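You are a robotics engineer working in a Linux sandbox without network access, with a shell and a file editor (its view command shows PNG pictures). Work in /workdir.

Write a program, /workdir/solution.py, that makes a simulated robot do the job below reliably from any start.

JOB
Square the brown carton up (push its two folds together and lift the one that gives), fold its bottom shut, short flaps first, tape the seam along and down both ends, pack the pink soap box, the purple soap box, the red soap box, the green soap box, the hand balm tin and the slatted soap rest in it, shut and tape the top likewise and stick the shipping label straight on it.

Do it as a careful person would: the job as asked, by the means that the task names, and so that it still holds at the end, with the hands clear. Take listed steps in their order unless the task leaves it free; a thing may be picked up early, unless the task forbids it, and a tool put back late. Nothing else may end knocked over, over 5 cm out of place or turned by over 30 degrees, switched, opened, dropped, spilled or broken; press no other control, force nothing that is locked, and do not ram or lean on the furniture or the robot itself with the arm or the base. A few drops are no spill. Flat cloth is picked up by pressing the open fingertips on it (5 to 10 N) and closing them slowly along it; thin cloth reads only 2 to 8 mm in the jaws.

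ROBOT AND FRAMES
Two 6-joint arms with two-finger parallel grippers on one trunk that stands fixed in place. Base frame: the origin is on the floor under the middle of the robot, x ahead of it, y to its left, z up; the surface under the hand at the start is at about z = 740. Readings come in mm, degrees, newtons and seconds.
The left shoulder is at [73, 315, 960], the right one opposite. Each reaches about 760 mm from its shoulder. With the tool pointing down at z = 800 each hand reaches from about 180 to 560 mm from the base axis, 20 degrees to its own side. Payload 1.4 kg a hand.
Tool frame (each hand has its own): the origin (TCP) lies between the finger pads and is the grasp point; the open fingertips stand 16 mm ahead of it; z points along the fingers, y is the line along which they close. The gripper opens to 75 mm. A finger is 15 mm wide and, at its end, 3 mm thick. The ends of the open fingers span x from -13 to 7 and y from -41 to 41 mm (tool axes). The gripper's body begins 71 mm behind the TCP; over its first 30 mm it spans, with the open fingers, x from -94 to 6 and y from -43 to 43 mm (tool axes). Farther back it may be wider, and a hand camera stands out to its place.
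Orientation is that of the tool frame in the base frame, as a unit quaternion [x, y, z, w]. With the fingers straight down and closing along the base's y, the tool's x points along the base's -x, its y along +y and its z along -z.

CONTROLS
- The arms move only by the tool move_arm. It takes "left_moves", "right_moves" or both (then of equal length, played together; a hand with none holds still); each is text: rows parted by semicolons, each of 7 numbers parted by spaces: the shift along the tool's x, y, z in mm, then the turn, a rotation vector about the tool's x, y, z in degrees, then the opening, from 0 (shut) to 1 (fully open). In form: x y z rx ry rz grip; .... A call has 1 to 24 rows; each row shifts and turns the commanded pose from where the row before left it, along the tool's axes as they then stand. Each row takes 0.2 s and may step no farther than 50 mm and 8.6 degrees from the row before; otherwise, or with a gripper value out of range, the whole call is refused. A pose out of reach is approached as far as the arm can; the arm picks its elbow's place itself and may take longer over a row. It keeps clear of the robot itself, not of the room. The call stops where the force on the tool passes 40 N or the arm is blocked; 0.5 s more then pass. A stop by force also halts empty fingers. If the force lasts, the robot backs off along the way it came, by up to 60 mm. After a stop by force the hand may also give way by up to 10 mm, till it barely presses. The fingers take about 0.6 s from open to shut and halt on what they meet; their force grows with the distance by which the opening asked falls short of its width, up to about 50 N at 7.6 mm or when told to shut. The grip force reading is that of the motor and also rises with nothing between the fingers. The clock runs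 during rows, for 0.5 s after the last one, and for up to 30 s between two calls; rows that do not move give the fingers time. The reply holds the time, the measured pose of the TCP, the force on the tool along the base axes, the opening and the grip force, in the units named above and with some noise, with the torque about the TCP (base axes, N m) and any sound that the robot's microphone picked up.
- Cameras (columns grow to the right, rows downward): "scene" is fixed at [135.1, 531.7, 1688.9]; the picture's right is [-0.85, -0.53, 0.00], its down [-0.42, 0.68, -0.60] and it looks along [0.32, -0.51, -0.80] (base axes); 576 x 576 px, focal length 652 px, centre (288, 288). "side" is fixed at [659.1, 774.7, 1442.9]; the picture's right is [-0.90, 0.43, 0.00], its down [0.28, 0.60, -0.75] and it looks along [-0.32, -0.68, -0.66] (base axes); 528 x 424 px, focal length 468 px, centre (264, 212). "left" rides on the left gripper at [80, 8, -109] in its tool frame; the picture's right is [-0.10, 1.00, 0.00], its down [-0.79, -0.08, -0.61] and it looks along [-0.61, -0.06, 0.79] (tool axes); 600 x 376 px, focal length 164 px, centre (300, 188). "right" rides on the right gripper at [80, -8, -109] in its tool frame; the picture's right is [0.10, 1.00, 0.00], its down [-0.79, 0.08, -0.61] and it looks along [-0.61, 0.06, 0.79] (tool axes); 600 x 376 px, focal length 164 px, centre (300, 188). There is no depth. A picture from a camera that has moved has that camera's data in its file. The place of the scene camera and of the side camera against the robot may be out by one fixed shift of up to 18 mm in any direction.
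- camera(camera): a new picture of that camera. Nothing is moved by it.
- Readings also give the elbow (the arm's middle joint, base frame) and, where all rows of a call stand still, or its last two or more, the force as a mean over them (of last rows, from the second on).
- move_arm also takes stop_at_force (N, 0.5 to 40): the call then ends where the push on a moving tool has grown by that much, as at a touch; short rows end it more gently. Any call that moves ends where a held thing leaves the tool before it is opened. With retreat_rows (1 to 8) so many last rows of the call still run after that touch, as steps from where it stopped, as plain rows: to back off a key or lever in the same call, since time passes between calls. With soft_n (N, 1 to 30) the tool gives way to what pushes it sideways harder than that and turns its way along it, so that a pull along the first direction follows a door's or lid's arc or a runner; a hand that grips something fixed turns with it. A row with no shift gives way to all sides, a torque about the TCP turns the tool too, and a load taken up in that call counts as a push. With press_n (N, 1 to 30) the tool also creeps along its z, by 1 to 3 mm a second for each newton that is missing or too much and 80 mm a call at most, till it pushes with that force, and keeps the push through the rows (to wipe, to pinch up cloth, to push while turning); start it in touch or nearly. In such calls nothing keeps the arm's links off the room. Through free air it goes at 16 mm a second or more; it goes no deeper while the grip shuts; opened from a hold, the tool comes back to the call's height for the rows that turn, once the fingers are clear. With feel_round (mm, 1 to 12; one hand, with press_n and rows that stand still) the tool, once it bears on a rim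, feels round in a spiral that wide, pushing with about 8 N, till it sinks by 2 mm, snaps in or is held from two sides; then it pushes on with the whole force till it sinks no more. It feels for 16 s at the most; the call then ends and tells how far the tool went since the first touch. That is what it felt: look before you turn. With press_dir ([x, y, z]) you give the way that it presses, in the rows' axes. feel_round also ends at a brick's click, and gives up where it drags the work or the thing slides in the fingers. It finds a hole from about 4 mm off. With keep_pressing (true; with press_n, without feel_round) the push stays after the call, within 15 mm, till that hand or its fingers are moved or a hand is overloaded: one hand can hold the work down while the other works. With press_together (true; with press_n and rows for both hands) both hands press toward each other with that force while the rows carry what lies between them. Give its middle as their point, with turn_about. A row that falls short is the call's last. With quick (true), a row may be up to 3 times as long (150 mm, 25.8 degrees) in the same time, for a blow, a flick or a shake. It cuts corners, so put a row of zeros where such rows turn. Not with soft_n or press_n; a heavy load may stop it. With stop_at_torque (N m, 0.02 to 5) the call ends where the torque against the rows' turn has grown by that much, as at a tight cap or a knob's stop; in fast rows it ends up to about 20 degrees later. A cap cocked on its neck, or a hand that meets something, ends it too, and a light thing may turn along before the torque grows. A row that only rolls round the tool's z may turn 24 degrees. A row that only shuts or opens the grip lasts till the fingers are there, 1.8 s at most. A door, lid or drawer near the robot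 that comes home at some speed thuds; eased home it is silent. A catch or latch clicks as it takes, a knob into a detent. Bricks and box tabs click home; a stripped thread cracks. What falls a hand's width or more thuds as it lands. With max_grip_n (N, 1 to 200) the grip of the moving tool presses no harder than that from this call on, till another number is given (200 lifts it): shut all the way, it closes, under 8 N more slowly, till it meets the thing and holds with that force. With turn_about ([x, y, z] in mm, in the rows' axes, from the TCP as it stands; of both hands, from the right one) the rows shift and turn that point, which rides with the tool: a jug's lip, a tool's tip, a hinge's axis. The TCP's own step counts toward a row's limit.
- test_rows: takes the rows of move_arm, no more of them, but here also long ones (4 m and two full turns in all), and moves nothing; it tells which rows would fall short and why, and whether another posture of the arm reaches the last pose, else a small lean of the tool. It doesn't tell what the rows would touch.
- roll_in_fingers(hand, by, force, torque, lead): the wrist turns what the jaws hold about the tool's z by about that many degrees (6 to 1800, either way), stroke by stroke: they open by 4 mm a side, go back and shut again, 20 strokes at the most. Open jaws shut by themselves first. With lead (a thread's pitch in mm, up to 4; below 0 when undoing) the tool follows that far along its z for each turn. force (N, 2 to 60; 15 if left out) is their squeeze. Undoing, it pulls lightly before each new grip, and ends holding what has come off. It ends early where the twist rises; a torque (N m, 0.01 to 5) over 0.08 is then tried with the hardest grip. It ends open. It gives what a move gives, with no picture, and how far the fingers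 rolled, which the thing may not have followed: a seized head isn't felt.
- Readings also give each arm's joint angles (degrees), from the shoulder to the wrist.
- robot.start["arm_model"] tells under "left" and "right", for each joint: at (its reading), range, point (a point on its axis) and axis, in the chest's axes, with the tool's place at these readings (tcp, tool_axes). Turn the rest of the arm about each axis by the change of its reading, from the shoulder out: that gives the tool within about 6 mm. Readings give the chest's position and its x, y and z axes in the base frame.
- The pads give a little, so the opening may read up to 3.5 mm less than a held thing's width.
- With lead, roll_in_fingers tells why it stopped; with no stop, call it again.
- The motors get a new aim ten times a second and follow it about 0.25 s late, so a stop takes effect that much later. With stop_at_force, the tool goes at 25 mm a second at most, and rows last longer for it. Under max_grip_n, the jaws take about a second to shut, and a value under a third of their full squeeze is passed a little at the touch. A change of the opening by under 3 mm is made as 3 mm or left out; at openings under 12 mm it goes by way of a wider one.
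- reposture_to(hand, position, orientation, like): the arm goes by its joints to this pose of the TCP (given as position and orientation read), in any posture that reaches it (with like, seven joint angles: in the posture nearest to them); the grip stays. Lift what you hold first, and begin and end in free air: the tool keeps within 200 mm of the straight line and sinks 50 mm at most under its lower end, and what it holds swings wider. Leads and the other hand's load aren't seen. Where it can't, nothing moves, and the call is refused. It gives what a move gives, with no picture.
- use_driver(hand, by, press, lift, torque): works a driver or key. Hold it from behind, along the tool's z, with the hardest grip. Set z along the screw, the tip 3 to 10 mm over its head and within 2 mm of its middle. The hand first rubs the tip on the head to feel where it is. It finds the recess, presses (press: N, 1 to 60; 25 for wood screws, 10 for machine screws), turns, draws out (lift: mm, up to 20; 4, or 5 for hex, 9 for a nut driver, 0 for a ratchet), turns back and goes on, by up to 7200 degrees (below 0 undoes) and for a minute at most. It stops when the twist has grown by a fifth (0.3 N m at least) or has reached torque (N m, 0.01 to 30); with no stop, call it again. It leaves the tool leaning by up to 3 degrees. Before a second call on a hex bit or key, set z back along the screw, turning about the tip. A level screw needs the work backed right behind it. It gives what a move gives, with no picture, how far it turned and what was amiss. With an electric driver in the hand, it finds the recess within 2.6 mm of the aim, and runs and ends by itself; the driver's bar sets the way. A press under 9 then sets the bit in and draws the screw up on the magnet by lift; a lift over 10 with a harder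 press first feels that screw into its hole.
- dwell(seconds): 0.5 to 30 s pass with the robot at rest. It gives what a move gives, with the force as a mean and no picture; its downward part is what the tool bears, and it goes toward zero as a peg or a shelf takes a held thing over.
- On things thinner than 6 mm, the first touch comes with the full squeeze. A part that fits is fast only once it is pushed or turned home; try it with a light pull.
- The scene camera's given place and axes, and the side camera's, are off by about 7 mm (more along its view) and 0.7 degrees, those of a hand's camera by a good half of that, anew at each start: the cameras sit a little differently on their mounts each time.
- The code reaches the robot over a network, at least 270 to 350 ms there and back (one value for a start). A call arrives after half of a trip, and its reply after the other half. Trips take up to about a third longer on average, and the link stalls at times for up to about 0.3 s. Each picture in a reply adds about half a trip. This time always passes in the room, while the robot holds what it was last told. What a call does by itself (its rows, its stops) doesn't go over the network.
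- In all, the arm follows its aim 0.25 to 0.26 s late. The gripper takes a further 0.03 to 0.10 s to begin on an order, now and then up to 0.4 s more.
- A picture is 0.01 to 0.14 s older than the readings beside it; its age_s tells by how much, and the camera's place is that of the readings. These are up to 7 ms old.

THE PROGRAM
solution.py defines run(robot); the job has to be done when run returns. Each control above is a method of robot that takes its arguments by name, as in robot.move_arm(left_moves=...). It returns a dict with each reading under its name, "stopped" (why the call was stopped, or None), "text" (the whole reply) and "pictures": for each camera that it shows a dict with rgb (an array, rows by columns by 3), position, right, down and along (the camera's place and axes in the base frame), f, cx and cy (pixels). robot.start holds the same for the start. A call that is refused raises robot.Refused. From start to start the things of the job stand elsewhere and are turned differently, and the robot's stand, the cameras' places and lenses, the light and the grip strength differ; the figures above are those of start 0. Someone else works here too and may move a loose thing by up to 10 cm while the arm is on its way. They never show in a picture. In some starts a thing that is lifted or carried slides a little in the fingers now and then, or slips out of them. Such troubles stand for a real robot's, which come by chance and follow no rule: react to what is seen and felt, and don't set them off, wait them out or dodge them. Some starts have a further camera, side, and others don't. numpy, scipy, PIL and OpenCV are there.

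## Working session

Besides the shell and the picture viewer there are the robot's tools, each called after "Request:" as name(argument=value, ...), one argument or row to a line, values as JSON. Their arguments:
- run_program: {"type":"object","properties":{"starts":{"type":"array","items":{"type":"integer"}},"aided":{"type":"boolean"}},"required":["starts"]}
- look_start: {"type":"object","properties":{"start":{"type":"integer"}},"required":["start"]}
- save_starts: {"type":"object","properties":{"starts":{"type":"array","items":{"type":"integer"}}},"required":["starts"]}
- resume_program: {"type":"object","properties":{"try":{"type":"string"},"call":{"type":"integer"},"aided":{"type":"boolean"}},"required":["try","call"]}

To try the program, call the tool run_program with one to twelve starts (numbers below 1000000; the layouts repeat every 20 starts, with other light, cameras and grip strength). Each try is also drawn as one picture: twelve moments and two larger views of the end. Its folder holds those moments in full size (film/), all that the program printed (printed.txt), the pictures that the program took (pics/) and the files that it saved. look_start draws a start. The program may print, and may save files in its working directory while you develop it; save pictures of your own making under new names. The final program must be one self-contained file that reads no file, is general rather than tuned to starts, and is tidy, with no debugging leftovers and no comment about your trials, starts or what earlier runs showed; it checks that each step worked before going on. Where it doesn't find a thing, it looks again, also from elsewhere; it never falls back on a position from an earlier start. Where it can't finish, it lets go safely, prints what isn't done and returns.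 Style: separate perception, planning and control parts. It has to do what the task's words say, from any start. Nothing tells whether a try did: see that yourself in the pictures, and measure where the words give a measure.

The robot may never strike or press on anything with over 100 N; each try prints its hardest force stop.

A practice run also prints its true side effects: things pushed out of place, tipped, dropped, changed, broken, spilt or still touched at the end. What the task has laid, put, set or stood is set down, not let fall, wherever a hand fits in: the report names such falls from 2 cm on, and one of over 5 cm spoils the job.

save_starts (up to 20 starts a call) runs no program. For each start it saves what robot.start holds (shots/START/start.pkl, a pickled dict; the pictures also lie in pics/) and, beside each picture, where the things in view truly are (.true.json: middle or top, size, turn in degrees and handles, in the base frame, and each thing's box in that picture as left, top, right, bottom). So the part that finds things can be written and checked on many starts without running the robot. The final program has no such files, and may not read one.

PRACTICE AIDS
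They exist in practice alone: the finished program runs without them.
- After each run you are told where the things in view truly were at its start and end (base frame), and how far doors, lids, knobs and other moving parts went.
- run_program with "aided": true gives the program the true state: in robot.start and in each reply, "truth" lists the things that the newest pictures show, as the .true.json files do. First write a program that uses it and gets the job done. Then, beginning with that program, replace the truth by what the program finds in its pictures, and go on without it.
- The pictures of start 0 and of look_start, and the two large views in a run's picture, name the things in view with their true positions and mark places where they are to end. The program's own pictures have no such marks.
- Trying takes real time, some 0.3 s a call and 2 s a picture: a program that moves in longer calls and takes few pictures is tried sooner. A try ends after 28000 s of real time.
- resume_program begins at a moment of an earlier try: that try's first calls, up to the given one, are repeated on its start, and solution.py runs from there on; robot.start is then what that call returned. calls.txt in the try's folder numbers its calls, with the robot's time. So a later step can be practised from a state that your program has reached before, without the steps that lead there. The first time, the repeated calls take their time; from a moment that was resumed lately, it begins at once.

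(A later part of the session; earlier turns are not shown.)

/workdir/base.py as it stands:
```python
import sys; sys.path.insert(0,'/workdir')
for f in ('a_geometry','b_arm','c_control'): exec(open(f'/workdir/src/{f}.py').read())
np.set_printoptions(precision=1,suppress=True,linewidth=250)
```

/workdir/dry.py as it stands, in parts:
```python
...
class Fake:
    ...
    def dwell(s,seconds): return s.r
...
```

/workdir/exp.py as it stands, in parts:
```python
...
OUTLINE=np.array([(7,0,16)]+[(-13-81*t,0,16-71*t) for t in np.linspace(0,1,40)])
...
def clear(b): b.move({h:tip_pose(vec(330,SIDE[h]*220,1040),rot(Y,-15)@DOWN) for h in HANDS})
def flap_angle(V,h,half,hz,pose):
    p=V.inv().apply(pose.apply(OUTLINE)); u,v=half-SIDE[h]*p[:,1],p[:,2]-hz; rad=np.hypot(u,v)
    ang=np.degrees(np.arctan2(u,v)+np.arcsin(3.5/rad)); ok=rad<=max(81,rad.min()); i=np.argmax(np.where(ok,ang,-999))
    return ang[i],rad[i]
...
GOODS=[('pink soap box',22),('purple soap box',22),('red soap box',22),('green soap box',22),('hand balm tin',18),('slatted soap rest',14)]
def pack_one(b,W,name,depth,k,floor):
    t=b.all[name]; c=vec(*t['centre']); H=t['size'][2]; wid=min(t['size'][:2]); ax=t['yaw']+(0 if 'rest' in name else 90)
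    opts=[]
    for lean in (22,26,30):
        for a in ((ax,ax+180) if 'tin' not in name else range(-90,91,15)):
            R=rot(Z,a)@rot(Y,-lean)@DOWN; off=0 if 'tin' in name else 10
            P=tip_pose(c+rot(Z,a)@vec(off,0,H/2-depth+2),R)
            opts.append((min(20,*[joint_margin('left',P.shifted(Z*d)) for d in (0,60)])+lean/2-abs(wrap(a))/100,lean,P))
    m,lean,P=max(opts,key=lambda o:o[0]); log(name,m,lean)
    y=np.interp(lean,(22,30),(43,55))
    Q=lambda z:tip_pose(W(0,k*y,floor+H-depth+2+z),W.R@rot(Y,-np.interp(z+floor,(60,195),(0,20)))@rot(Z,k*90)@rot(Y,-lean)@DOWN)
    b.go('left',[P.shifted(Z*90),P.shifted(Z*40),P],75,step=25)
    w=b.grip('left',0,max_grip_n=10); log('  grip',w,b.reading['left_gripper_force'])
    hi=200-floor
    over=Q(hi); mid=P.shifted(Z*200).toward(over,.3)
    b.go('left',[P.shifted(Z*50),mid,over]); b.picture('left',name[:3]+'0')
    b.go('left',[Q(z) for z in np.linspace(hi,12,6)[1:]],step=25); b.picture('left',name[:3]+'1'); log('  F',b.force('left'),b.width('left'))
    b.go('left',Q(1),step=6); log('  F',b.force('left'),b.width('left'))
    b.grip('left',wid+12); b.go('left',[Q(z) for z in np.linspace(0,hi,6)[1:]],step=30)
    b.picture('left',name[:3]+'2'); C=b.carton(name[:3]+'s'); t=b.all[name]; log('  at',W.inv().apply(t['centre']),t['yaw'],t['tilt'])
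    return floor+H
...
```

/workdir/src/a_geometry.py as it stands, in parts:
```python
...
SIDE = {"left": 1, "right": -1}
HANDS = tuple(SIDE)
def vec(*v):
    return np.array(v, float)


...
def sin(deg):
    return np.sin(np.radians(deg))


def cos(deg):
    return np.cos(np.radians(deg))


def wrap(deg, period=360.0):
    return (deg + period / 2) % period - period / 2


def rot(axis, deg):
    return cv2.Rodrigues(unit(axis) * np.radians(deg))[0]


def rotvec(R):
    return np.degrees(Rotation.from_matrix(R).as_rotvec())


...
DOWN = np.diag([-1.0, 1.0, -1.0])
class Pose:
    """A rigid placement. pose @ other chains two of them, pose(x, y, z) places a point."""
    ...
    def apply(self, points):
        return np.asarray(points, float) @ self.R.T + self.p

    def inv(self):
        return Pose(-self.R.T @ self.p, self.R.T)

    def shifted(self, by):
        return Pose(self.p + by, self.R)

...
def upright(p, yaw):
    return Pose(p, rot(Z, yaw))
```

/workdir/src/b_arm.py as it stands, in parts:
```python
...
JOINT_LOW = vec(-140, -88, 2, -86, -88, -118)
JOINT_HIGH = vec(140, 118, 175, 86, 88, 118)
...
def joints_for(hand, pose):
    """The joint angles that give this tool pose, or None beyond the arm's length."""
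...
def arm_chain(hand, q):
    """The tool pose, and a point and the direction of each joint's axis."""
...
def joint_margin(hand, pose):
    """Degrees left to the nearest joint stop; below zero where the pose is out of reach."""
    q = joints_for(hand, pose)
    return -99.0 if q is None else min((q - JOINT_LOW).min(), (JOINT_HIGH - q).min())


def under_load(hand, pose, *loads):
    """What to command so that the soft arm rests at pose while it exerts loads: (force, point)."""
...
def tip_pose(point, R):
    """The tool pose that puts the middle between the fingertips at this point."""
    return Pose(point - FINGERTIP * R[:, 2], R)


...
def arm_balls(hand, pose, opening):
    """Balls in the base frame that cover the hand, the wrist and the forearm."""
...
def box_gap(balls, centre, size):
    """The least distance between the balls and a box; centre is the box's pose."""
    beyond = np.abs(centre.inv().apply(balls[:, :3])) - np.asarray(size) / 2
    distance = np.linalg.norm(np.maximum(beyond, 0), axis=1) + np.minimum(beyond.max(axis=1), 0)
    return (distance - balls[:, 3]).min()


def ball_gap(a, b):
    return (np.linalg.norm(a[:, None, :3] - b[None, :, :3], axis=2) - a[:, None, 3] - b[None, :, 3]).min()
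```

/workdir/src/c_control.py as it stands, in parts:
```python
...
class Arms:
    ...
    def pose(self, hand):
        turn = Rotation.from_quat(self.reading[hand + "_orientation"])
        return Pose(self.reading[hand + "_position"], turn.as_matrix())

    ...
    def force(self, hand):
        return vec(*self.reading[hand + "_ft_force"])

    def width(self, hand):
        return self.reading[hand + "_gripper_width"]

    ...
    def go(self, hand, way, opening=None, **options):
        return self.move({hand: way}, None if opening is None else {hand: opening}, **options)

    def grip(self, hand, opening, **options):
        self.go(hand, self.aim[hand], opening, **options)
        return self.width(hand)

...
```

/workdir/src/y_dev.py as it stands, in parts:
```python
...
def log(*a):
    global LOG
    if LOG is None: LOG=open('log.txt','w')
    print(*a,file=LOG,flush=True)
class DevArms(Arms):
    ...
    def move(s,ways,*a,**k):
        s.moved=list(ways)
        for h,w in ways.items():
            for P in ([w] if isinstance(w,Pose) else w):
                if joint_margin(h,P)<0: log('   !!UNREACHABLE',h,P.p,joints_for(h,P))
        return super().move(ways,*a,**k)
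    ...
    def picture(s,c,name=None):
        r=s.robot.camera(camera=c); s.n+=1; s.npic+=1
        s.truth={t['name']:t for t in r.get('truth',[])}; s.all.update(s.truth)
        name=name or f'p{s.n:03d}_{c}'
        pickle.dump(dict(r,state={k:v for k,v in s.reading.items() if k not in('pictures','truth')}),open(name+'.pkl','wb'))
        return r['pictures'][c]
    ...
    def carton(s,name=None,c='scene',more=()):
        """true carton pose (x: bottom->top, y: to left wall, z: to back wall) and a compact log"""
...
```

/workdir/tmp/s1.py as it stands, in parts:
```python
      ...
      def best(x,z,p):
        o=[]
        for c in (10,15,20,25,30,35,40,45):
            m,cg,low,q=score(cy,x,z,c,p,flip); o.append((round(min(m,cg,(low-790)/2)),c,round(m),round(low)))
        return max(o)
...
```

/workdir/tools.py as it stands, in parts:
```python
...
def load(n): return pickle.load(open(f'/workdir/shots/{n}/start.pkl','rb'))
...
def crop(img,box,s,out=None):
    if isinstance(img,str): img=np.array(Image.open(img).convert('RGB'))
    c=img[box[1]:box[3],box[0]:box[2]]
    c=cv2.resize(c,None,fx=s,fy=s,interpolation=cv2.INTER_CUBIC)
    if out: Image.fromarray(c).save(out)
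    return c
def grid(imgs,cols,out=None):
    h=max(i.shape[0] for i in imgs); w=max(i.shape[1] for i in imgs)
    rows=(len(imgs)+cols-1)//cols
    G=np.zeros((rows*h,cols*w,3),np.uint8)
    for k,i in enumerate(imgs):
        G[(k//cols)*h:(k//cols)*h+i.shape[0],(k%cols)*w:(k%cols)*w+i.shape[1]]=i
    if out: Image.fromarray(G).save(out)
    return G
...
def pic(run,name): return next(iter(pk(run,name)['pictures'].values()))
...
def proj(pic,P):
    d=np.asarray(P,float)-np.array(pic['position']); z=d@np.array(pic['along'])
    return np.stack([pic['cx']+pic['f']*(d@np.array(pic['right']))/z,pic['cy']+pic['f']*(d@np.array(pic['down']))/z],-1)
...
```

View /workdir/runs/050_start3/film.png

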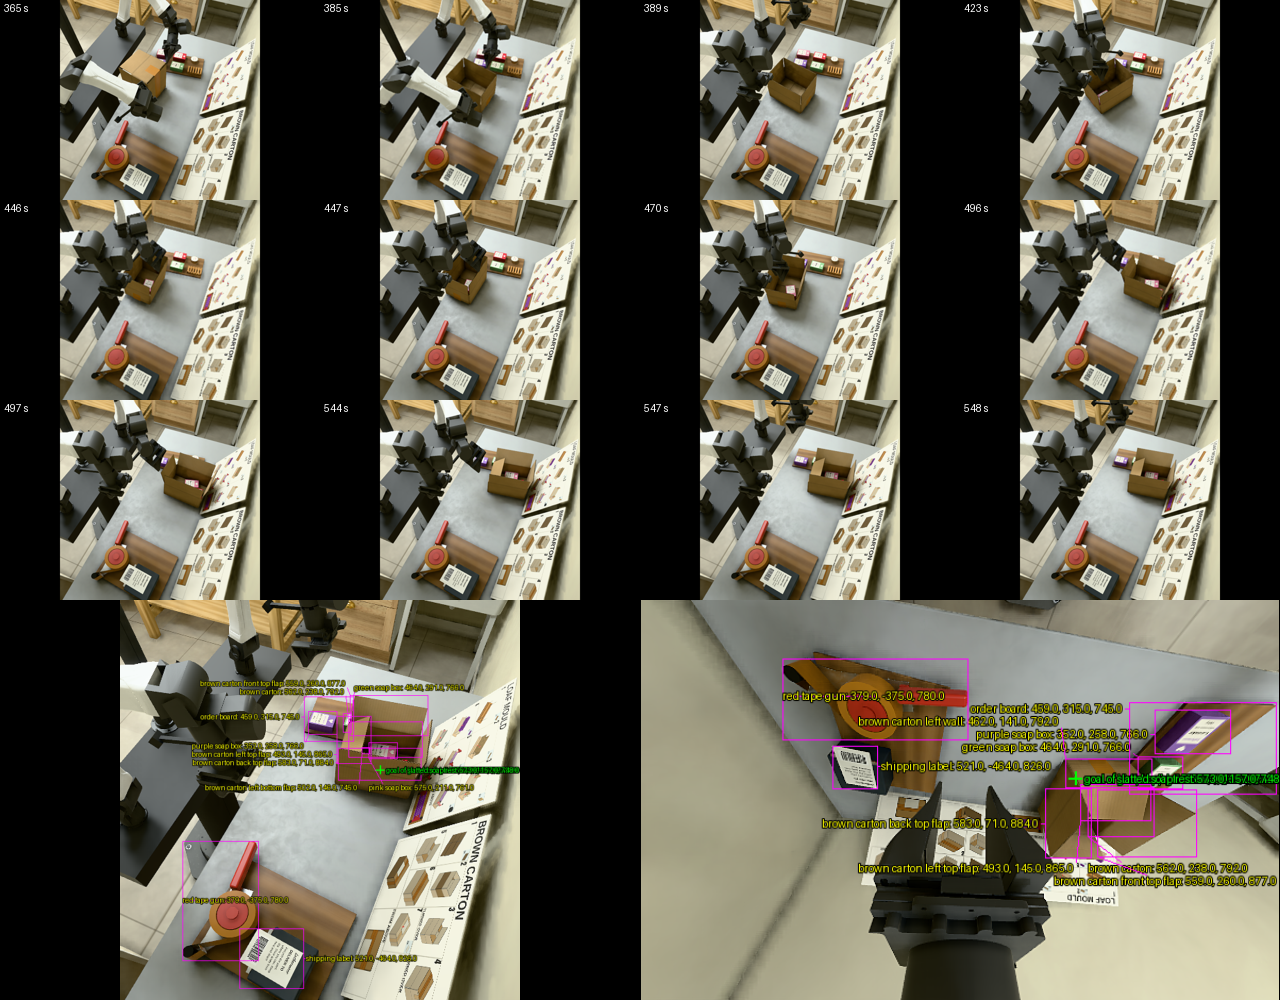

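```bash
cd /workdir && cat > exp0.py <<'E'
def run(robot):
    b=DevArms(robot); b.verbose=False
    b.picture('scene','s'); b.picture('side','d'); b.picture('right','r'); log(b.reading['left_joint angles'])
    b.go('right',Pose(vec(330,-200,1000),rot(Z,75)@rot(Y,-35)@DOWN)); b.picture('right','r2')
    b.go('right',Pose(vec(480,-230,930),rot(Z,85)@rot(Y,-55)@DOWN)); b.picture('right','r3'); b.picture('scene','s2')
E
cat lib1.py exp0.py > exp.py; ./mk; python3 dry.py 50 15
```

```text
min arm gap (114, 422.0) min joint margin (11, 419.8) time 422.6
```

Request:
resume_program(
  try="050_start3",
  call=254,
  aided=true,
)

```text
start 3: the program ran to its end; ended at 428 s after 8 calls; force stops 0; side effects: pk carton front top is still touched; picture: runs/051_start3/film.png
truly, at the start (base frame, mm): pink soap box middle [342.0, 325.0, 766.0], turned -79.0 degrees; brown carton inside top [344.0, 58.0, 823.0], turned -88.0 degrees; purple soap box middle [355.0, 236.0, 766.0], turned -81.0 degrees; red soap box middle [454.0, 340.0, 766.0], turned -83.0 degrees; green soap box middle [467.0, 251.0, 766.0], turned -85.0 degrees; hand balm tin middle [553.0, 356.0, 763.0], turned -82.0 degrees; slatted soap rest middle [581.0, 267.0, 760.0], turned 8.0 degrees; shipping label middle [521.0, -464.0, 826.0], turned -95.0 degrees; brown carton back bottom flap middle [302.0, -103.0, 751.0], turned to 0.0 degrees (shut 90.0, open 0.0); brown carton back wall middle [394.0, -100.0, 751.0], turned to 178.0 degrees (shut 90.0, open 0.0); brown carton front bottom flap middle [297.0, 57.0, 742.0], turned to 0.0 degrees (shut 90.0, open 0.0); brown carton left bottom flap middle [300.0, 87.0, 748.0], turned to 0.0 degrees (shut 90.0, open 0.0);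 brown carton right wall middle [395.0, -130.0, 745.0], turned to 2.0 degrees (shut 90.0, open 0.0); order board middle [460.0, 296.0, 745.0], turned -82.0 degrees; brown carton left wall middle [388.0, 90.0, 748.0], turned to 2.0 degrees (shut 90.0, open 0.0); brown carton back top flap middle [485.0, -97.0, 751.0], turned to 0.0 degrees (shut 90.0, open 0.0)
truly, at the end (base frame, mm): brown carton middle [447.0, -43.0, 792.0], turned -121.0 degrees; pink soap box middle [363.0, -45.0, 763.0], turned 149.0 degrees; brown carton inside top [377.0, -1.0, 748.0], turned -121.0 degrees; purple soap box middle [355.0, 236.0, 766.0], turned -81.0 degrees; red soap box middle [454.0, 340.0, 766.0], turned -83.0 degrees; green soap box middle [467.0, 251.0, 766.0], turned -85.0 degrees; hand balm tin middle [553.0, 356.0, 763.0], turned -82.0 degrees; slatted soap rest middle [581.0, 267.0, 760.0], turned 8.0 degrees; shipping label middle [521.0, -464.0, 826.0], turned -95.0 degrees; brown carton right bottom flap middle [338.0, -63.0, 746.0], turned to 89.9 degrees (shut 90.0, open 0.0); brown carton front bottom flap middle [412.0, -22.0, 742.0], turned to 90.2 degrees (shut 90.0, open 0.0); brown carton right wall middle [318.0, -98.0, 793.0], turned to 88.3 degrees (shut 90.0, open 0.0); brown carton back wall middle [305.0, 38.0, 794.0], turned to 91.7 degrees (shut 90.0, open 0.0); brown carton left bottom flap middle [414.0, 58.0, 746.0], turned to 89.9 degrees (shut 90.0, open 0.0); brown carton right top flap middle [319.0, -98.0, 880.0], turned to 1.0 degrees (shut 90.0, open 0.0); brown carton front top flap middle [449.0, -44.0, 884.0], turned to -2.3 degrees (shut 90.0, open 0.0)
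truly, parts that move: brown carton back bottom flap turns from 90 (shut) to 0 (open) degrees: 0 at the start, 0 to 90.2 on the way, 90.2 at the end; brown carton back wall turns from 90 (shut) to 0 (open) degrees: 178 at the start, 91.7 to 178 on the way, 91.7 at the end; brown carton front bottom flap turns from 90 (shut) to 0 (open) degrees: 0 at the start, 0 to 90.2 on the way, 90.2 at the end; brown carton left bottom flap turns from 90 (shut) to 0 (open) degrees: 0 at the start, 0 to 89.9 on the way, 89.9 at the end; brown carton right wall turns from 90 (shut) to 0 (open) degrees: 2 at the start, 2 to 88.3 on the way, 88.3 at the end; brown carton left wall turns from 90 (shut) to 0 (open) degrees: 2 at the start, 2 to 88.3 on the way, 88.3 at the end; brown carton back top flap turns from 90 (shut) to 0 (open) degrees: 0 at the start, 0 to 1.4 on the way, 1.4 at the end; brown carton front top flap turns from 90 (shut) to 0 (open) degrees: 1.4 at the start, -2.3 to 3.1 on the way, -2.3 at the end
```

```bash
cd /workdir && python3 - <<'E'
from tools import *
def cr(n,box,s): return crop(pic(51,n)['rgb'],box,s)
p=pic(51,'s'); c=proj(p,[375,0,900]); print(c,p['rgb'].shape)
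a=crop(p['rgb'],(int(c[0])-130,max(0,int(c[1])-130),int(c[0])+130,int(c[1])+130),2.2)
p=pic(51,'d'); c=proj(p,[375,0,900]); print(c)
b=crop(p['rgb'],(int(c[0])-130,max(0,int(c[1])-130),int(c[0])+130,int(c[1])+130),2.2)
grid([a,b,pic(51,'r2')['rgb'],pic(51,'r3')['rgb']],2,'tmp/a.png')
E
```

```text
[254.12827916 224.90384327] (576, 576, 3)
[284.83940219 209.64237534]
```

View /workdir/tmp/a.png

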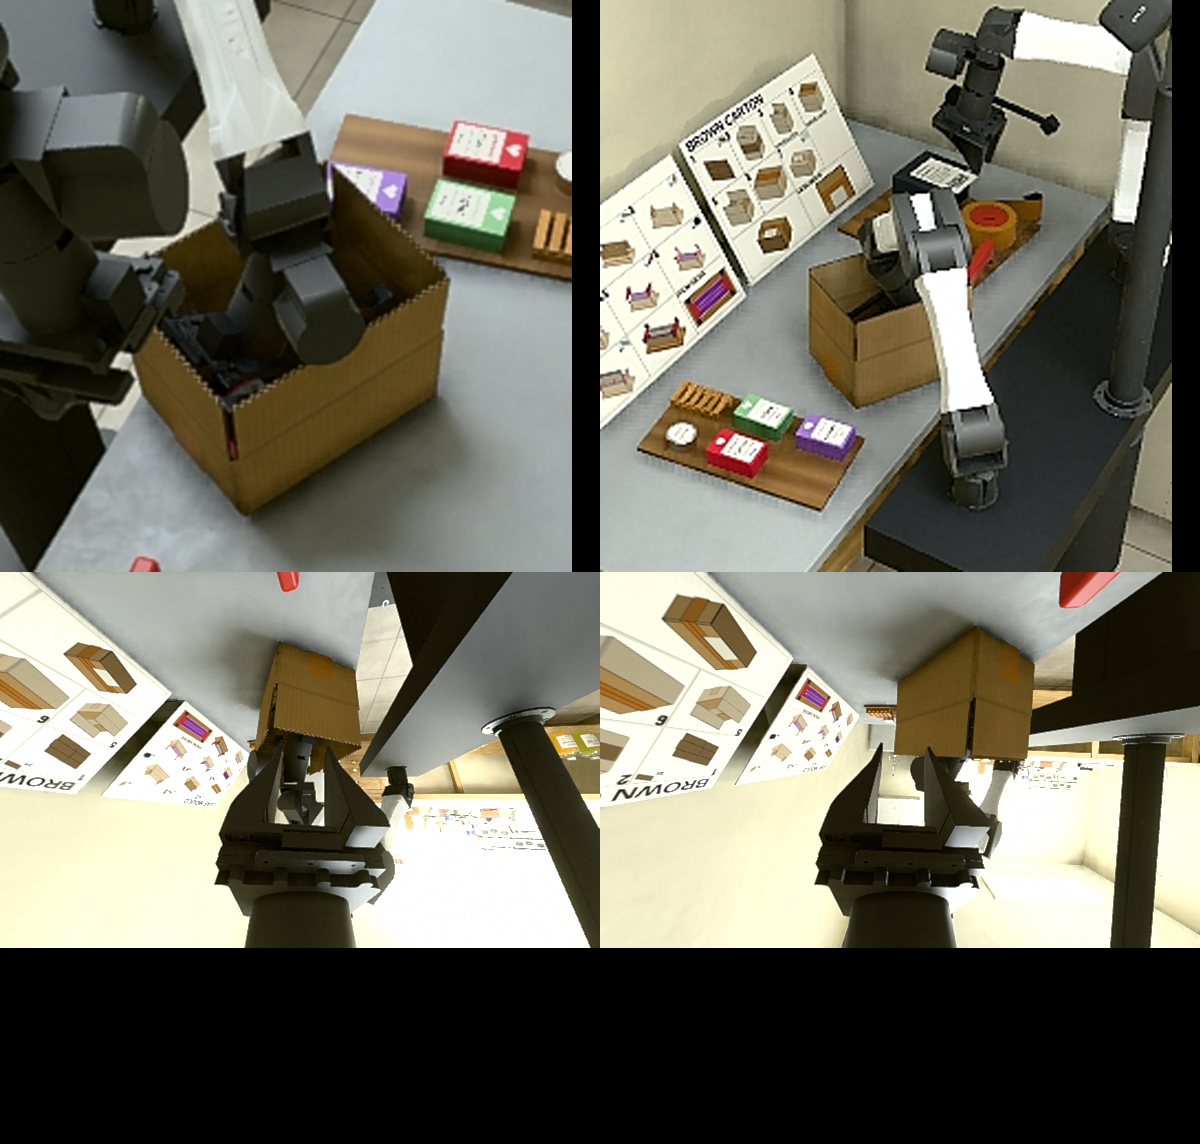

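```bash
cd /workdir
cat >> lib1.py <<'E'
FIXED=[(Pose((400,0,690)),(1200,2400,100)),(Pose((20,0,865)),(220,760,60)),(Pose((0,0,1200)),(60,60,700))]
def clearance(hand,q,opening,boxes,other,held=()):
    P=arm_chain(hand,q)[0]; balls=arm_balls(hand,P,opening)
    if len(held): balls=np.vstack([balls,np.c_[P.apply(held[:,:3]),held[:,3]]])
    return min(min(box_gap(balls,c,s) for c,s in boxes),ball_gap(balls,other)-15)
def route(hand,a,b,opening,boxes,other,held=(),want=22):
    q0,q1=joints_for(hand,a),joints_for(hand,b); gap=lambda q:clearance(hand,q,opening,boxes,other,held)
    g0,g1=gap(q0),gap(q1); rng=np.random.default_rng(0); best=None
    for trial in range(300):
        n=0 if trial==0 else 1 if trial<80 else 2
        vias=[np.clip(q0+(q1-q0)*t+rng.normal(size=6)*(12,14,14,14,8,8)*min(1.5,.4+trial/40),JOINT_LOW+5,JOINT_HIGH-5) for t in np.sort(rng.uniform(0,1,n))]
        knots=[q0,*vias,q1]
        qs=np.vstack([np.linspace(u,v,int(np.abs((v-u)*(1.5,1.5,1,1,1,.7)).max()/6)+2)[1:] for u,v in zip(knots,knots[1:])])
        worst=0
        for i in rng.permutation(len(qs)):
            need=min(want,g0-1+4*(i+1),g1-1+4*(len(qs)-1-i)); worst=min(worst,gap(qs[i])-need)
            if best and worst<best[0]: break
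        if not best or worst>best[0]: best=worst,qs
        if worst==0: break
    if best[0]<0 or trial: log(f'   route {hand} trials {trial} short {best[0]:.0f} ends {g0:.0f} {g1:.0f}')
    return [arm_chain(hand,q)[0] for q in best[1][:-1]]+[b]
def travel(b,hand,goal,boxes,opening=None,held=(),then=(),**k):
    o=HANDS[1-HANDS.index(hand)]
    way=route(hand,b.aim[hand],goal,max(opening or 0,b.opening[hand]),FIXED+list(boxes),arm_balls(o,b.aim[o],b.opening[o]),held)
    return b.go(hand,way+list(then),opening,step=48,turn=8.5,**k)
def carton_box(W,top): return (W@Pose((0,0,top/2)),(168,228,top))
def pack_one(b,W,name,depth,k,floor):
    t=b.all[name]; c=vec(*t['centre']); H=t['size'][2]; wid=min(t['size'][:2]); ax=t['yaw']+(0 if 'rest' in name else 90)
    opts=[]; boxes=[carton_box(W,185),(upright((460,296,760),8),(330,170,44))]
    for lean in (22,26,30):
        for a in ((ax,ax+180) if 'tin' not in name else range(-90,91,15)):
            R=rot(Z,a)@rot(Y,-lean)@DOWN; off=0 if 'tin' in name else 10
            P=tip_pose(c+rot(Z,a)@vec(off,0,H/2-depth+2),R)
            opts.append((min(20,*[joint_margin('left',P.shifted(Z*d)) for d in (0,60)])+lean/2-abs(wrap(a))/100,lean,P))
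    m,lean,P=max(opts,key=lambda o:o[0]); log(name,m,lean,box_gap(arm_balls('left',P,75),*boxes[0]))
    y=np.interp(lean,(22,30),(43,55))
    Q=lambda z:tip_pose(W(-3,k*y,floor+H-depth+2+z),W.R@rot(Y,-np.interp(z+floor,(0,40,70,195),(7,3,3,20)))@rot(Z,k*90)@rot(Y,-lean)@DOWN)
    travel(b,'left',P.shifted(Z*60),boxes,75); b.go('left',P,step=25)
    w=b.grip('left',0,max_grip_n=10); log('  grip',w,b.reading['left_gripper_force'])
    hi=205-floor
    b.go('left',P.shifted(Z*60)); travel(b,'left',Q(hi),boxes,held=np.array([(x,0,12,30) for x in (-22,28)])); b.picture('left',name[:3]+'0')
    b.go('left',[Q(z) for z in np.linspace(hi,12,6)[1:]],step=25); b.picture('left',name[:3]+'1'); log('  F',b.force('left'),b.width('left'))
    b.go('left',Q(2),step=6); log('  F',b.force('left'),b.width('left'))
    b.grip('left',wid+12); b.go('left',[Q(z) for z in np.linspace(0,hi,6)[1:]],step=30)
    b.picture('left',name[:3]+'2'); C=b.carton(name[:3]+'s'); t=b.all[name]; log('  at',W.inv().apply(t['centre']),t['yaw'],t['tilt'])
    return floor+H
E
cat > exp0.py <<'E'
def run(robot):
    b=DevArms(robot); b.verbose=False
    W=upright((375.7,-2.5,740),-30.6)
    import json,glob
    for f in glob.glob('/workdir/shots/3/pics/*.true.json'): b.all.update({t['name']:t for t in json.load(open(f))['things']})
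    b.go('right',tip_pose(vec(300,-380,1000),rot(Y,-15)@DOWN))
    floor={1:7.5,-1:7.5}
    for i,(name,depth) in enumerate(GOODS):
        k=(-1,1)[i%2]; floor[k]=pack_one(b,W,name,depth,k,floor[k])
    clear(b); b.carton('z')
E
python3 - <<'E'
import json,glob
T={}
for f in glob.glob('/workdir/shots/3/pics/*.true.json'): T.update({t['name']:{k:t[k] for k in('centre','size','yaw','tilt') if k in t} for t in json.load(open(f))['things'] if 'carton' not in t['name']})
s=open('/workdir/exp0.py').read().split('\n')
s=[l for l in s if 'import json' not in l]
s=[('    b.all.update(%r)'%T if 'glob.glob' in l else l) for l in s]
open('/workdir/exp0.py','w').write('\n'.join(s))
E
cat lib1.py exp0.py > exp.py; ./mk; time python3 dry.py 50 7 | grep -v "  F\|  at\|grip"
```

```text
pink soap box 34.89 30 124.50583591936433
   route left trials 5 short 0 ends -1 -9
purple soap box 34.91 30 36.38304039486937
   route left trials 16 short 0 ends 16 36
   route left trials 26 short 0 ends -1 -9
red soap box 34.93 30 155.28831529091644
   route left trials 16 short 0 ends 16 38
   route left trials 1 short 0 ends -1 -9
green soap box 34.95 30 79.21027668150154
   route left trials 18 short 0 ends 16 38
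   route left trials 12 short 0 ends -1 -9
hand balm tin 35.0 30 199.84044992759203
   route left trials 11 short 0 ends 16 36
   route left trials 1 short 0 ends -4 -12
slatted soap rest 34.92 30 122.4988537316217
   route left trials 16 short 0 ends 13 34
   route left trials 11 short 0 ends -5 -13
min arm gap (247, 415.0) min joint margin (7, 401.8) time 486.4
real	0m1.372s
user	0m1.397s
sys	0m0.076s
```

```bash
cd /workdir && sed -i 's/held=np.array(\[(x,0,12,30) for x in (-22,28)\])/held=np.array([(x,y,7+x*.5,17) for x in (-18,10,32) for y in (-12,12)])/; s/hi=205-floor/hi=212-floor/' lib1.py && cat lib1.py exp0.py > exp.py; ./mk; time python3 dry.py 50 7 | grep -v "  F\|  at\|grip"
```

```text
pink soap box 34.89 30 124.50583591936433
   route left trials 5 short 0 ends 0 -4
purple soap box 34.91 30 36.38304039486937
   route left trials 16 short 0 ends 23 36
   route left trials 26 short 0 ends 0 -4
red soap box 34.93 30 155.28831529091644
   route left trials 14 short 0 ends 23 38
   route left trials 1 short 0 ends 0 -4
green soap box 34.95 30 79.21027668150154
   route left trials 14 short 0 ends 23 38
   route left trials 31 short 0 ends 0 -4
hand balm tin 35.0 30 199.84044992759203
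   route left trials 11 short 0 ends 23 36
   route left trials 8 short 0 ends -2 -7
slatted soap rest 34.92 30 122.4988537316217
   route left trials 5 short 0 ends 20 34
   route left trials 1 short 0 ends -4 -8
min arm gap (247, 415.0) min joint margin (7, 401.8) time 491.4
real	0m1.125s
user	0m1.281s
sys	0m0.040s
```

```bash
cd /workdir && sed -i 's/7+x\*.5,17/10-x*.55,17/' lib1.py && cat lib1.py exp0.py > exp.py; ./mk; time python3 dry.py 50 7 | grep -v "  F\|  at\|grip" | tail -5
```

```text
   route left trials 1 short 0 ends 24 18
slatted soap rest 34.92 30 122.4988537316217
   route left trials 5 short 0 ends 20 34
   route left trials 1 short 0 ends 23 17
min arm gap (247, 415.6) min joint margin (7, 401.8) time 493.0
real	0m1.029s
user	0m1.180s
sys	0m0.052s
```

Request:
resume_program(
  try="050_start3",
  call=246,
  aided=true,
)

```text
start 3: the program ran to its end; ended at 574 s after 88 calls; force stops 0; side effects: none; picture: runs/052_start3/film.png
truly, at the start (base frame, mm): pink soap box middle [342.0, 325.0, 766.0], turned -79.0 degrees; brown carton inside top [344.0, 58.0, 823.0], turned -88.0 degrees; purple soap box middle [355.0, 236.0, 766.0], turned -81.0 degrees; red soap box middle [454.0, 340.0, 766.0], turned -83.0 degrees; green soap box middle [467.0, 251.0, 766.0], turned -85.0 degrees; hand balm tin middle [553.0, 356.0, 763.0], turned -82.0 degrees; slatted soap rest middle [581.0, 267.0, 760.0], turned 8.0 degrees; shipping label middle [521.0, -464.0, 826.0], turned -95.0 degrees; brown carton back bottom flap middle [302.0, -103.0, 751.0], turned to 0.0 degrees (shut 90.0, open 0.0); brown carton back wall middle [394.0, -100.0, 751.0], turned to 178.0 degrees (shut 90.0, open 0.0); brown carton front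 bottom flap middle [297.0, 57.0, 742.0], turned to 0.0 degrees (shut 90.0, open 0.0); brown carton left bottom flap middle [300.0, 87.0, 748.0], turned to 0.0 degrees (shut 90.0, open 0.0); brown carton right wall middle [395.0, -130.0, 745.0], turned to 2.0 degrees (shut 90.0, open 0.0); order board middle [460.0, 296.0, 745.0], turned -82.0 degrees; brown carton left wall middle [388.0, 90.0, 748.0], turned to 2.0 degrees (shut 90.0, open 0.0); brown carton back top flap middle [485.0, -97.0, 751.0], turned to 0.0 degrees (shut 90.0, open 0.0)
truly, at the end (base frame, mm): brown carton middle [447.0, -43.0, 792.0], turned -121.0 degrees; pink soap box middle [352.0, -36.0, 763.0], turned 149.0 degrees; purple soap box middle [393.0, 44.0, 763.0], turned -31.0 degrees; red soap box middle [351.0, -37.0, 794.0], turned 149.0 degrees; green soap box middle [394.0, 42.0, 794.0], turned -31.0 degrees; hand balm tin middle [345.0, -47.0, 821.0], turned 157.0 degrees; slatted soap rest middle [395.0, 46.0, 819.0], turned 56.0 degrees; shipping label middle [521.0, -464.0, 826.0], turned -95.0 degrees; brown carton right top flap middle [318.0, -98.0, 880.0], turned to 1.0 degrees (shut 90.0, open 0.0); brown carton left top flap middle [433.0, 92.0, 880.0], turned to 1.4 degrees (shut 90.0, open 0.0); brown carton back top flap middle [305.0, 37.0, 884.0], turned to 1.4 degrees (shut 90.0, open 0.0); brown carton front top flap middle [447.0, -43.0, 884.0], turned to 0.2 degrees (shut 90.0, open 0.0); brown carton right wall middle [318.0, -98.0, 792.0], turned to 88.3 degrees (shut 90.0, open 0.0); brown carton left wall middle [433.0, 93.0, 792.0], turned to 88.3 degrees (shut 90.0, open 0.0); brown carton back wall middle [305.0, 38.0, 792.0], turned to 91.7 degrees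 (shut 90.0, open 0.0); red tape gun middle [379.0, -375.0, 780.0], turned -85.0 degrees
truly, parts that move: brown carton back bottom flap turns from 90 (shut) to 0 (open) degrees: 0 at the start, 0 to 90.2 on the way, 90.2 at the end; brown carton back wall turns from 90 (shut) to 0 (open) degrees: 178 at the start, 91.7 to 178 on the way, 91.7 at the end; brown carton front bottom flap turns from 90 (shut) to 0 (open) degrees: 0 at the start, 0 to 90.2 on the way, 90.2 at the end; brown carton left bottom flap turns from 90 (shut) to 0 (open) degrees: 0 at the start, 0 to 89.9 on the way, 89.9 at the end; brown carton right wall turns from 90 (shut) to 0 (open) degrees: 2 at the start, 2 to 88.3 on the way, 88.3 at the end; brown carton left wall turns from 90 (shut) to 0 (open) degrees: 2 at the start, 2 to 88.3 on the way, 88.3 at the end; brown carton back top flap turns from 90 (shut) to 0 (open) degrees: 0 at the start, 0 to 1.4 on the way, 1.4 at the end; brown carton front top flap turns from 90 (shut) to 0 (open) degrees: 1.4 at the start, 0.2 to 3.1 on the way, 0.2 at the end
```

```bash
cd /workdir && ./lg | grep -v route | cut -c1-130 | head -50; ./sh pin0 pur1 gre1 han1 sla1 sla2 c=3 s=.7
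```

```text
/workdir/runs/052_start3
pink soap box 34.89 30 124.50583591936433
 grip 55.0 11.6
 F [-0.4 0. -0.3] 55.0
 F [ 0.4 -0.4 -0.7] 55.0
 [15] carton pins p=[375.5 -2.3 792.3] yaw=-30.6 th=-90 roll=0 res=1 BTF=1 LTF=1 RBF=90 RTF=1
 at [ -3.3 -40.9 23. ] 149.0 0
purple soap box 34.91 30 36.38304039486937
 grip 54.8 10.2
 F [ 1.7 -0.1 0. ] 54.8
 F [ 1.6 -2.1 -1.1] 54.8
 [30] carton purs p=[375.9 -2.8 792.4] yaw=-30.4 th=-90 roll=-0 res=1 BBF=90 BTF=1 LBF=90 LTF=1 LW=88 RTF=1
 at [-8.8 48.8 23. ] -31.0 0
red soap box 34.93 30 155.28831529091644
 grip 54.8 6.2
 F [-3.1 1.9 -0.2] 54.8
 F [-0.9 0.1 0.2] 54.8
 [44] carton reds p=[375.5 -2.3 792.3] yaw=-30.6 th=-90 roll=0 res=1 BTF=1 LTF=1 RBF=90 RTF=1
 at [ -3.7 -42.3 54. ] 149.0 0
green soap box 34.95 30 79.21027668150154
 grip 54.6 11.6
 F [-0.1 -0.1 0. ] 54.6
 F [-0.7 0.5 1.8] 54.6
 [59] carton gres p=[375.9 -2.8 792.4] yaw=-30.4 th=-90 roll=-0 res=1 BBF=90 BTF=1 LBF=90 LTF=1 LW=88 RTF=1
 at [-6.9 47.6 54. ] -31.0 0
hand balm tin 35.0 30 199.84044992759203
 grip 48.0 10.9
 F [ 0.6 -0.6 -1.1] 48.0
 F [-3. 3.2 0. ] 48.0
 [73] carton hans p=[375.5 -2.3 792.3] yaw=-30.6 th=-90 roll=0 res=1 BTF=1 LTF=1 RBF=90 RTF=1
 at [ -3.8 -53.9 81. ] 157.0 0
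slatted soap rest 34.92 30 122.4988537316217
 grip 51.9 10.7
 F [-1.8 2.8 0.7] 51.9
 F [-1.9 1.6 -0.2] 51.9
 [86] carton slas p=[375.9 -2.8 792.4] yaw=-30.4 th=-90 roll=-0 res=1 BBF=90 BTF=1 LBF=90 LTF=1 LW=88 RTF=1
 at [-8.1 51.6 79. ] 56.0 0
 [88] carton z p=[375.7 -2.5 792.3] yaw=-30.6 th=-90 roll=-0 res=1 BTF=1 LTF=1 LW=88 RTF=1
```

View /workdir/tmp/a.png

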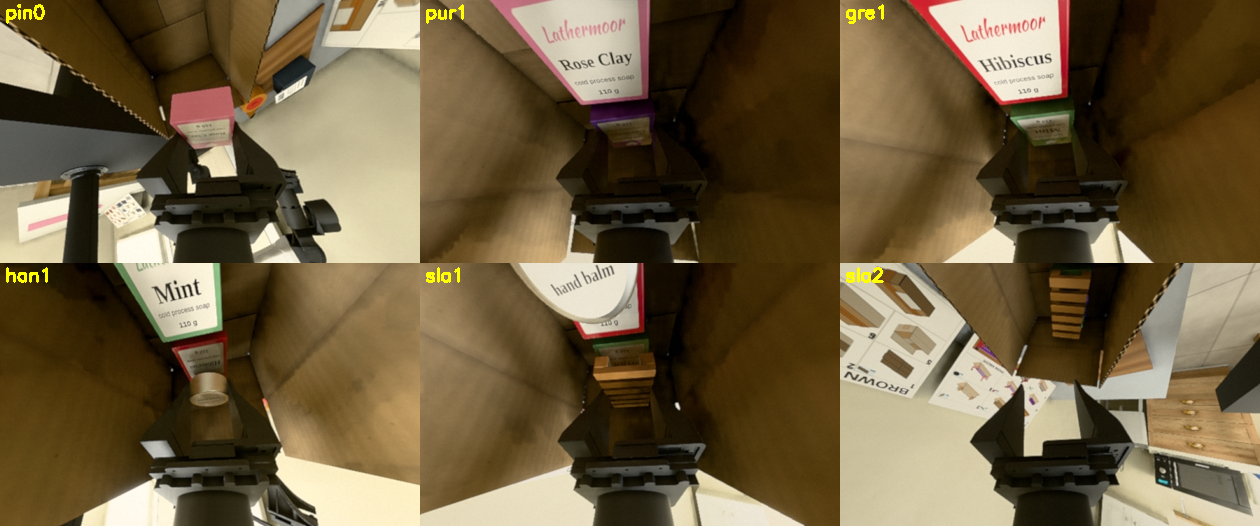

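```bash
cd /workdir
awk '/^def run/{f=1} f' runs/041_start3/solution.py; cat > tmp/g11.py <<'E'
exec(open('/workdir/base.py').read())
FIXED=[(Pose((20,0,865)),(220,760,60)),(Pose((0,0,1200)),(60,60,700))]
def twist_pose(W,hz,side,end,a,tilt,r=45,y=70):
    F=W@Pose((side*81.7,0,hz),rot(Y,-side*a))
    return F@tip_pose(vec(0,end*y,r),rot(Z,-end*90)@rot(Y,-tilt)@DOWN)
for hz in (104.5,181.5):
 for c,psi in (((375,0),-30),((375,0),-15),((350,-60),-40),((350,70),-25),((400,-50),-30)):
  W=upright((*c,740),psi); print(hz,c,psi)
  for ahead in (10,20,30):
    R=W.R@rot(Y,-ahead)@rot(Z,90)@rot(Y,41)@DOWN
    print('  bar',ahead,np.array([joint_margin('left',tip_pose(W(0,y,hz+z),R)) for y,z in ((140,70),(110,65),(70,45),(45,3),(-52,3),(-40,90))]))
  for side in (1,-1):
   for tilt in (45,60):
    Ps=[twist_pose(W,hz,side,-1,0,tilt).shifted(W.R@vec(0,-50,30))]+[twist_pose(W,hz,side,-1,a,tilt) for a in (0,40,80)]
    print('  twistR',side,tilt,np.array([joint_margin('right',P) for P in Ps]),round(min(box_gap(arm_balls('right',P,40),*f) for P in Ps for f in FIXED)))
 W=upright((415,-25,740),70)
 for side in (1,-1):
   for tilt in (45,60):
    Ps=[twist_pose(W,hz,side,1,0,tilt).shifted(W.R@vec(0,50,30))]+[twist_pose(W,hz,side,1,a,tilt) for a in (0,40,80)]
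    print('  B twistL',side,tilt,np.array([joint_margin('left',P) for P in Ps]),round(min(box_gap(arm_balls('left',P,40),*f) for P in Ps for f in FIXED)))
E
python3 tmp/g11.py
```

```text
def run(robot):
    b=DevArms(robot); b.verbose=False
    C=b.carton('a'); W=stand(C) if C else upright((375,-12,740),0)
    W1=upright((410,-20,740),70)
    yaw_turn(b,W,W1); clear(b)
    C=b.carton('b'); W=stand(C) if C else W1
    fold_long(b,W,181.5); C=b.carton('c'); W=stand(C) if C else W1
    G0=upright((403,-332,780),-5); G1=upright((360,-277,780),-85)
    take_gun(b,G0,NAT); lay_gun(b,G1,NAT); t=gun_truth(b,name='g1')
    if t: G1=upright(t['handles'][0],t['yaw'])
    b.go('right',[(G1@NAT).shifted(Z*150).turned(rot(Z,a),G1.p) for a in (0,60,120)])
    take_gun(b,G1,FLIP); gun_truth(b,name='g2')
    top=185
    up=gun_at(W,-140,top-50,10,x=-190)
    mid=G1.shifted(Z*170).toward(up,.4)
    b.go('right',[gun_aim(G,FLIP) for G in (G1.shifted(Z*170),mid,up)],step=30)
    b.go('left',hold_both(W,top+90),68)
    b.go('left',[hold_both(W,top+50),hold_both(W,top+25,10),hold_both(W,top,18)],step=10); b.carton('h')
    b.go('left',hold_both(W,top,24),35); b.grip('left',35)
    b.go('right',[gun_aim(G,FLIP) for G in (gun_at(W,-155,top-55,5,x=-130),gun_at(W,-155,top-55,0))],step=30); C=b.carton('g3'); log('read',roller(b,W),gun_true(b,stand(C) if C else W))
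104.5 (375, 0) -30
  bar 10 [ 7.9 14.8 26.  37.9 27.7 29.9]
  bar 20 [20.8 28.1 39.9 43.7 27.7 29.9]
  bar 30 [33.9 39.2 40.2 41.1 27.7 29.9]
  twistR 1 45 [ 48.7  51.4  26.  -15.7] -28
  twistR 1 60 [ 34.8  36.8  14.9 -33.8] -30
  twistR -1 45 [30.9 34.1 37.1  5.2] 46
  twistR -1 60 [15.3 18.  24.9  6.3] 20
104.5 (375, 0) -15
  bar 10 [31.1 37.4 31.  25.8  7.7  9.7]
  bar 20 [43.7 39.6 31.  25.8  8.4 10.3]
  bar 30 [41.2 39.6 30.9 25.9  9.7 11.4]
  twistR 1 45 [ 48.7  51.8  27.9 -24.6] -12
  twistR 1 60 [ 33.8  38.3  21.3 -34. ] -3
  twistR -1 45 [ 34.6  35.3  31.  -17.4] 89
  twistR -1 60 [21.5 20.9 23.6  3.4] 74
104.5 (350, -60) -40
  bar 10 [-0.7  7.6 19.6 31.5 29.9 29.8]
  bar 20 [14.8 22.5 34.5 43.6 29.9 32. ]
  bar 30 [29.2 37.2 40.1 41.  29.9 31.9]
  twistR 1 45 [ 35.2  35.8  14.9 -22.4] -46
  twistR 1 60 [ 22.1  21.4   1.8 -52.8] -60
  twistR -1 45 [24.3 25.  26.7  5.5] 9
  twistR -1 60 [ 10.2   9.3   9.1 -13. ] -7
104.5 (350, 70) -25
  bar 10 [10.6 16.9 28.  40.8 31.2 33.9]
  bar 20 [20.5 27.5 39.6 43.2 31.3 34. ]
  bar 30 [30.5 38.4 39.2 39.8 31.2 33.9]
  twistR 1 45 [51.7 56.2 34.3 -5.2] -35
  twistR 1 60 [ 36.5  40.6  22.3 -21.9] -32
  twistR -1 45 [36.9 41.9 40.6  8.3] 37
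  twistR -1 60 [20.5 25.5 29.7  3.1] 13
104.5 (400, -50) -30
  bar 10 [ 6.4 13.8 25.1 36.6 22.7 24.6]
  bar 20 [22.6 29.7 41.1 39.  22.8 24.7]
  bar 30 [38.1 40.4 41.9 38.8 23.  24.8]
  twistR 1 45 [ 52.1  55.5  23.4 -25. ] -15
  twistR 1 60 [ 37.8  42.   14.5 -40.3] -18
  twistR -1 45 [29.8 31.4 32.8  8.3] 63
  twistR -1 60 [15.3 15.9 29.   5.3] 43
  B twistL 1 45 [39.1 43.4 34.5  5.4] 56
  B twistL 1 60 [23.3 27.4 33.2 10.5] -10
  B twistL -1 45 [55.5 58.7 36.6 -9.3] 33
  B twistL -1 60 [ 43.1  47.9  27.2 -21.4] -6
181.5 (375, 0) -30
  bar 10 [-9.1 -1.3 10.8 23.8 27.7 19.3]
  bar 20 [ 5.  12.4 24.6 37.9 27.7 29.9]
  bar 30 [18.4 26.1 38.9 41.1 27.7 29.9]
  twistR 1 45 [45.9 56.4 36.5  9.1] 29
  twistR 1 60 [45.2 47.7 24.  -5.1] 18
  twistR -1 45 [47.4 48.  37.1  5.2] 99
  twistR -1 60 [31.6 31.  33.8 14. ] 68
181.5 (375, 0) -15
  bar 10 [15.  21.2 31.  25.8  7.7  9.7]
  bar 20 [27.8 34.4 31.  25.8  8.4 10.3]
  bar 30 [41.2 39.6 30.9 25.9  9.7 11.4]
  twistR 1 45 [33.1 44.4 38.1  2.9] 32
  twistR 1 60 [33.8 38.3 29.7 -5.4] 30
  twistR -1 45 [ 42.7  49.3  29.6 -26.9] 127
  twistR -1 60 [37.3 33.9 23.6  3.4] 103
181.5 (350, -60) -40
  bar 10 [-99.  -10.9   4.   17.6  29.9  13.1]
  bar 20 [-2.5  6.5 19.5 32.8 29.9 29.2]
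  bar 30 [13.5 21.8 34.8 41.  29.9 31.9]
  twistR 1 45 [42.4 49.8 27.7  7.6] 31
  twistR 1 60 [ 37.9  34.5  14.3 -13. ] 17
  twistR -1 45 [42.1 40.4 38.6  5.5] 63
  twistR -1 60 [28.  24.6 20.7 12.1] 33
181.5 (350, 70) -25
  bar 10 [-5.2  1.2 12.4 25.5 31.2 21.4]
  bar 20 [ 4.7 11.5 23.5 37.4 31.3 34. ]
  bar 30 [14.6 22.2 35.2 39.8 31.2 33.9]
  twistR 1 45 [50.1 58.7 43.8 14.9] 28
  twistR 1 60 [49.5 50.9 30.2  1.2] 18
  twistR -1 45 [52.5 54.9 40.6  8.3] 93
  twistR -1 60 [35.5 37.1 37.7 20.6] 60
181.5 (400, -50) -30
  bar 10 [-15.5  -3.9   9.6  22.8  22.7  16.5]
  bar 20 [ 6.  13.9 26.1 38.9 22.8 24.7]
  bar 30 [22.6 30.2 41.9 38.8 23.  24.8]
  twistR 1 45 [39.6 51.  34.2  3.6] 32
  twistR 1 60 [37.8 43.4 23.8 -8.6] 22
  twistR -1 45 [46.4 45.8 32.8 -3.1] 114
  twistR -1 60 [32.  29.7 29.   5.3] 87
  B twistL 1 45 [52.7 56.3 34.5  5.4] 70
  B twistL 1 60 [38.  38.9 33.2 10.5] 46
  B twistL -1 45 [43.5 52.  45.8 11.3] 66
  B twistL -1 60 [43.1 47.9 34.6  1.1] 44
```

```bash
cd /workdir && cat >> lib1.py <<'E'
def twist_pose(W,hz,side,end,a,tilt,r=45,y=70):
    F=W@Pose((side*81.7,0,hz),rot(Y,-side*a))
    return F@tip_pose(vec(0,end*y,r),rot(Z,-end*90)@rot(Y,-tilt)@DOWN)
def flap_touch(V,s,half,hz,a,R,r=62,gap=0,x=0):
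    out=V.R@vec(0,s*cos(a),sin(a)); along=V.R@vec(0,-s*sin(a),cos(a))
    pts=(OUTLINE-(-3,0,16))@R.T; rad=pts@along+r
    i=np.argmin(np.where(rad<=81,pts@out,1e9))
    return Pose(V(x,s*half,hz)+r*along+(3.5+gap-pts[i]@out)*out-R@vec(-3,0,16),R)
def press_pair(b,T,angles,axis,measure,most=35):
    lead={h:np.zeros(3) for h in HANDS}; last=0
    tip=lambda P:P(-3,0,16)
    for a in angles:
        lead={h:rot(axis,SIDE[h]*(a-last))@lead[h] for h in HANDS}
        b.move({h:[T(h,x).shifted(lead[h]) for x in np.linspace(last,a,3)[1:]] for h in HANDS},step=15); last=a
        log(f'goal {a:.0f} meas',np.array([measure(h) for h in HANDS]).ravel(),*lead.values()); b.carton()
        for h in HANDS:
            lead[h]=lead[h]+(tip(T(h,a))-tip(b.pose(h)))*(1 if a<45 else .7)
            lead[h]*=min(1,most/np.linalg.norm(lead[h]))
    return lead
E
cat > exp0.py <<'E'
def run(robot):
    b=DevArms(robot); b.verbose=False
    W=upright((375.7,-2.5,740),-30.6); hz=100.5; boxes=[carton_box(W,185)]
    def R(h,a,ahead=None):
        if h=='left': return W.R@rot(Y,-(ahead or np.interp(a,(30,90),(25,15))))@rot(Z,90)@rot(Y,np.interp(a,(20,70),(30,41)))@DOWN
        return W.R@rot(Z,90)@rot(Y,-np.interp(a,(25,90),(20,50)))@DOWN
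    T=lambda h,a,**k:flap_touch(W,SIDE[h],111.7,hz,a,R(h,a),r=66 if h=='left' else 62,**k)
    for h in HANDS: travel(b,h,T(h,0,gap=40).shifted(Z*15),boxes,20 if h=='left' else 30)
    b.move({h:T(h,0,gap=18) for h in HANDS})
    lead=press_pair(b,T,(15,27,40,55,72,90),W.R[:,0],lambda h:flap_angle(W,h,111.7,hz,b.pose(h)))
    b.picture('side','d0')
    def bar(y,z,x=-15,F=5):
        Rb=R('left',90,12); return under_load('left',Pose(W(x,y,z)-Rb@vec(-13,0,16),Rb),(-F*Z,W(x,0,z)))
    b.move({'right':T('right',93,x=40).shifted(lead['right']),'left':bar(30,107,F=4)},step=15); b.carton('b0')
    b.go('left',[bar(-20,109,F=3),bar(-45,109,F=3),bar(-45,104)],step=15); b.carton('b1'); b.picture('side','d1')
    P=b.aim['right']
    b.go('right',[P.shifted(W.R@vec(0,-25,30)),P.shifted(W.R@vec(0,-70,100))],step=25); b.carton('b2'); log('bar',W.inv().apply(b.pose('left')(-13,0,16)),b.force('left'))
    Q=lambda a,**k:twist_pose(W,104.5,1,-1,a,40,**k)
    b.go('right',[Q(0).shifted(W.R@vec(0,-45,45)),Q(0)],45,step=25); b.picture('right','r0'); b.grip('right',0,max_grip_n=200)
    for a in (15,30,45):
        b.go('right',Q(a),turn=5); b.carton(f't{a}'); log(W.R.T@b.force('right'),b.width('right'),rotvec(b.pose('right').R@b.aim['right'].R.T))
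    b.picture('side','d2')
    b.go('left',[bar(-45,125,F=0),bar(-20,200,x=-30,F=0)],step=25); b.carton('u')
    for a in (55,65):
        b.go('right',Q(a),turn=5); b.carton(f't{a}'); log(W.R.T@b.force('right'),b.width('right'),rotvec(b.pose('right').R@b.aim['right'].R.T))
    b.dwell(5); b.go('right',Q(35)); b.grip('right',25); b.go('right',b.aim['right']@Pose((0,0,-70))); b.carton('v'); b.picture('side','d3')
E
cat lib1.py exp0.py > exp.py; ./mk; time python3 dry.py 52
```

```text
goal 15 meas [15.  72.7 15.  78.5] [0. 0. 0.] [0. 0. 0.]
goal 27 meas [27.  74.2 27.  80.5] [-0.  0. -0.] [0. 0. 0.]
goal 40 meas [40.  75.4 40.  71.3] [ 0.  0. -0.] [0. 0. 0.]
goal 55 meas [55.  56.3 55.  72.1] [ 0.  0. -0.] [0. 0. 0.]
goal 72 meas [72. 57. 72. 53.] [-0.  0. -0.] [0. 0. 0.]
goal 90 meas [90.  58.6 90.  55.7] [-0.  0. -0.] [0. 0. 0.]
bar [-18.7 -40.9  95.3] [-0.2 -0.3 -0.5]
min arm gap (3, 586.3) min joint margin (6, 573.7) time 590.3
real	0m0.610s
user	0m0.633s
sys	0m0.076s
```

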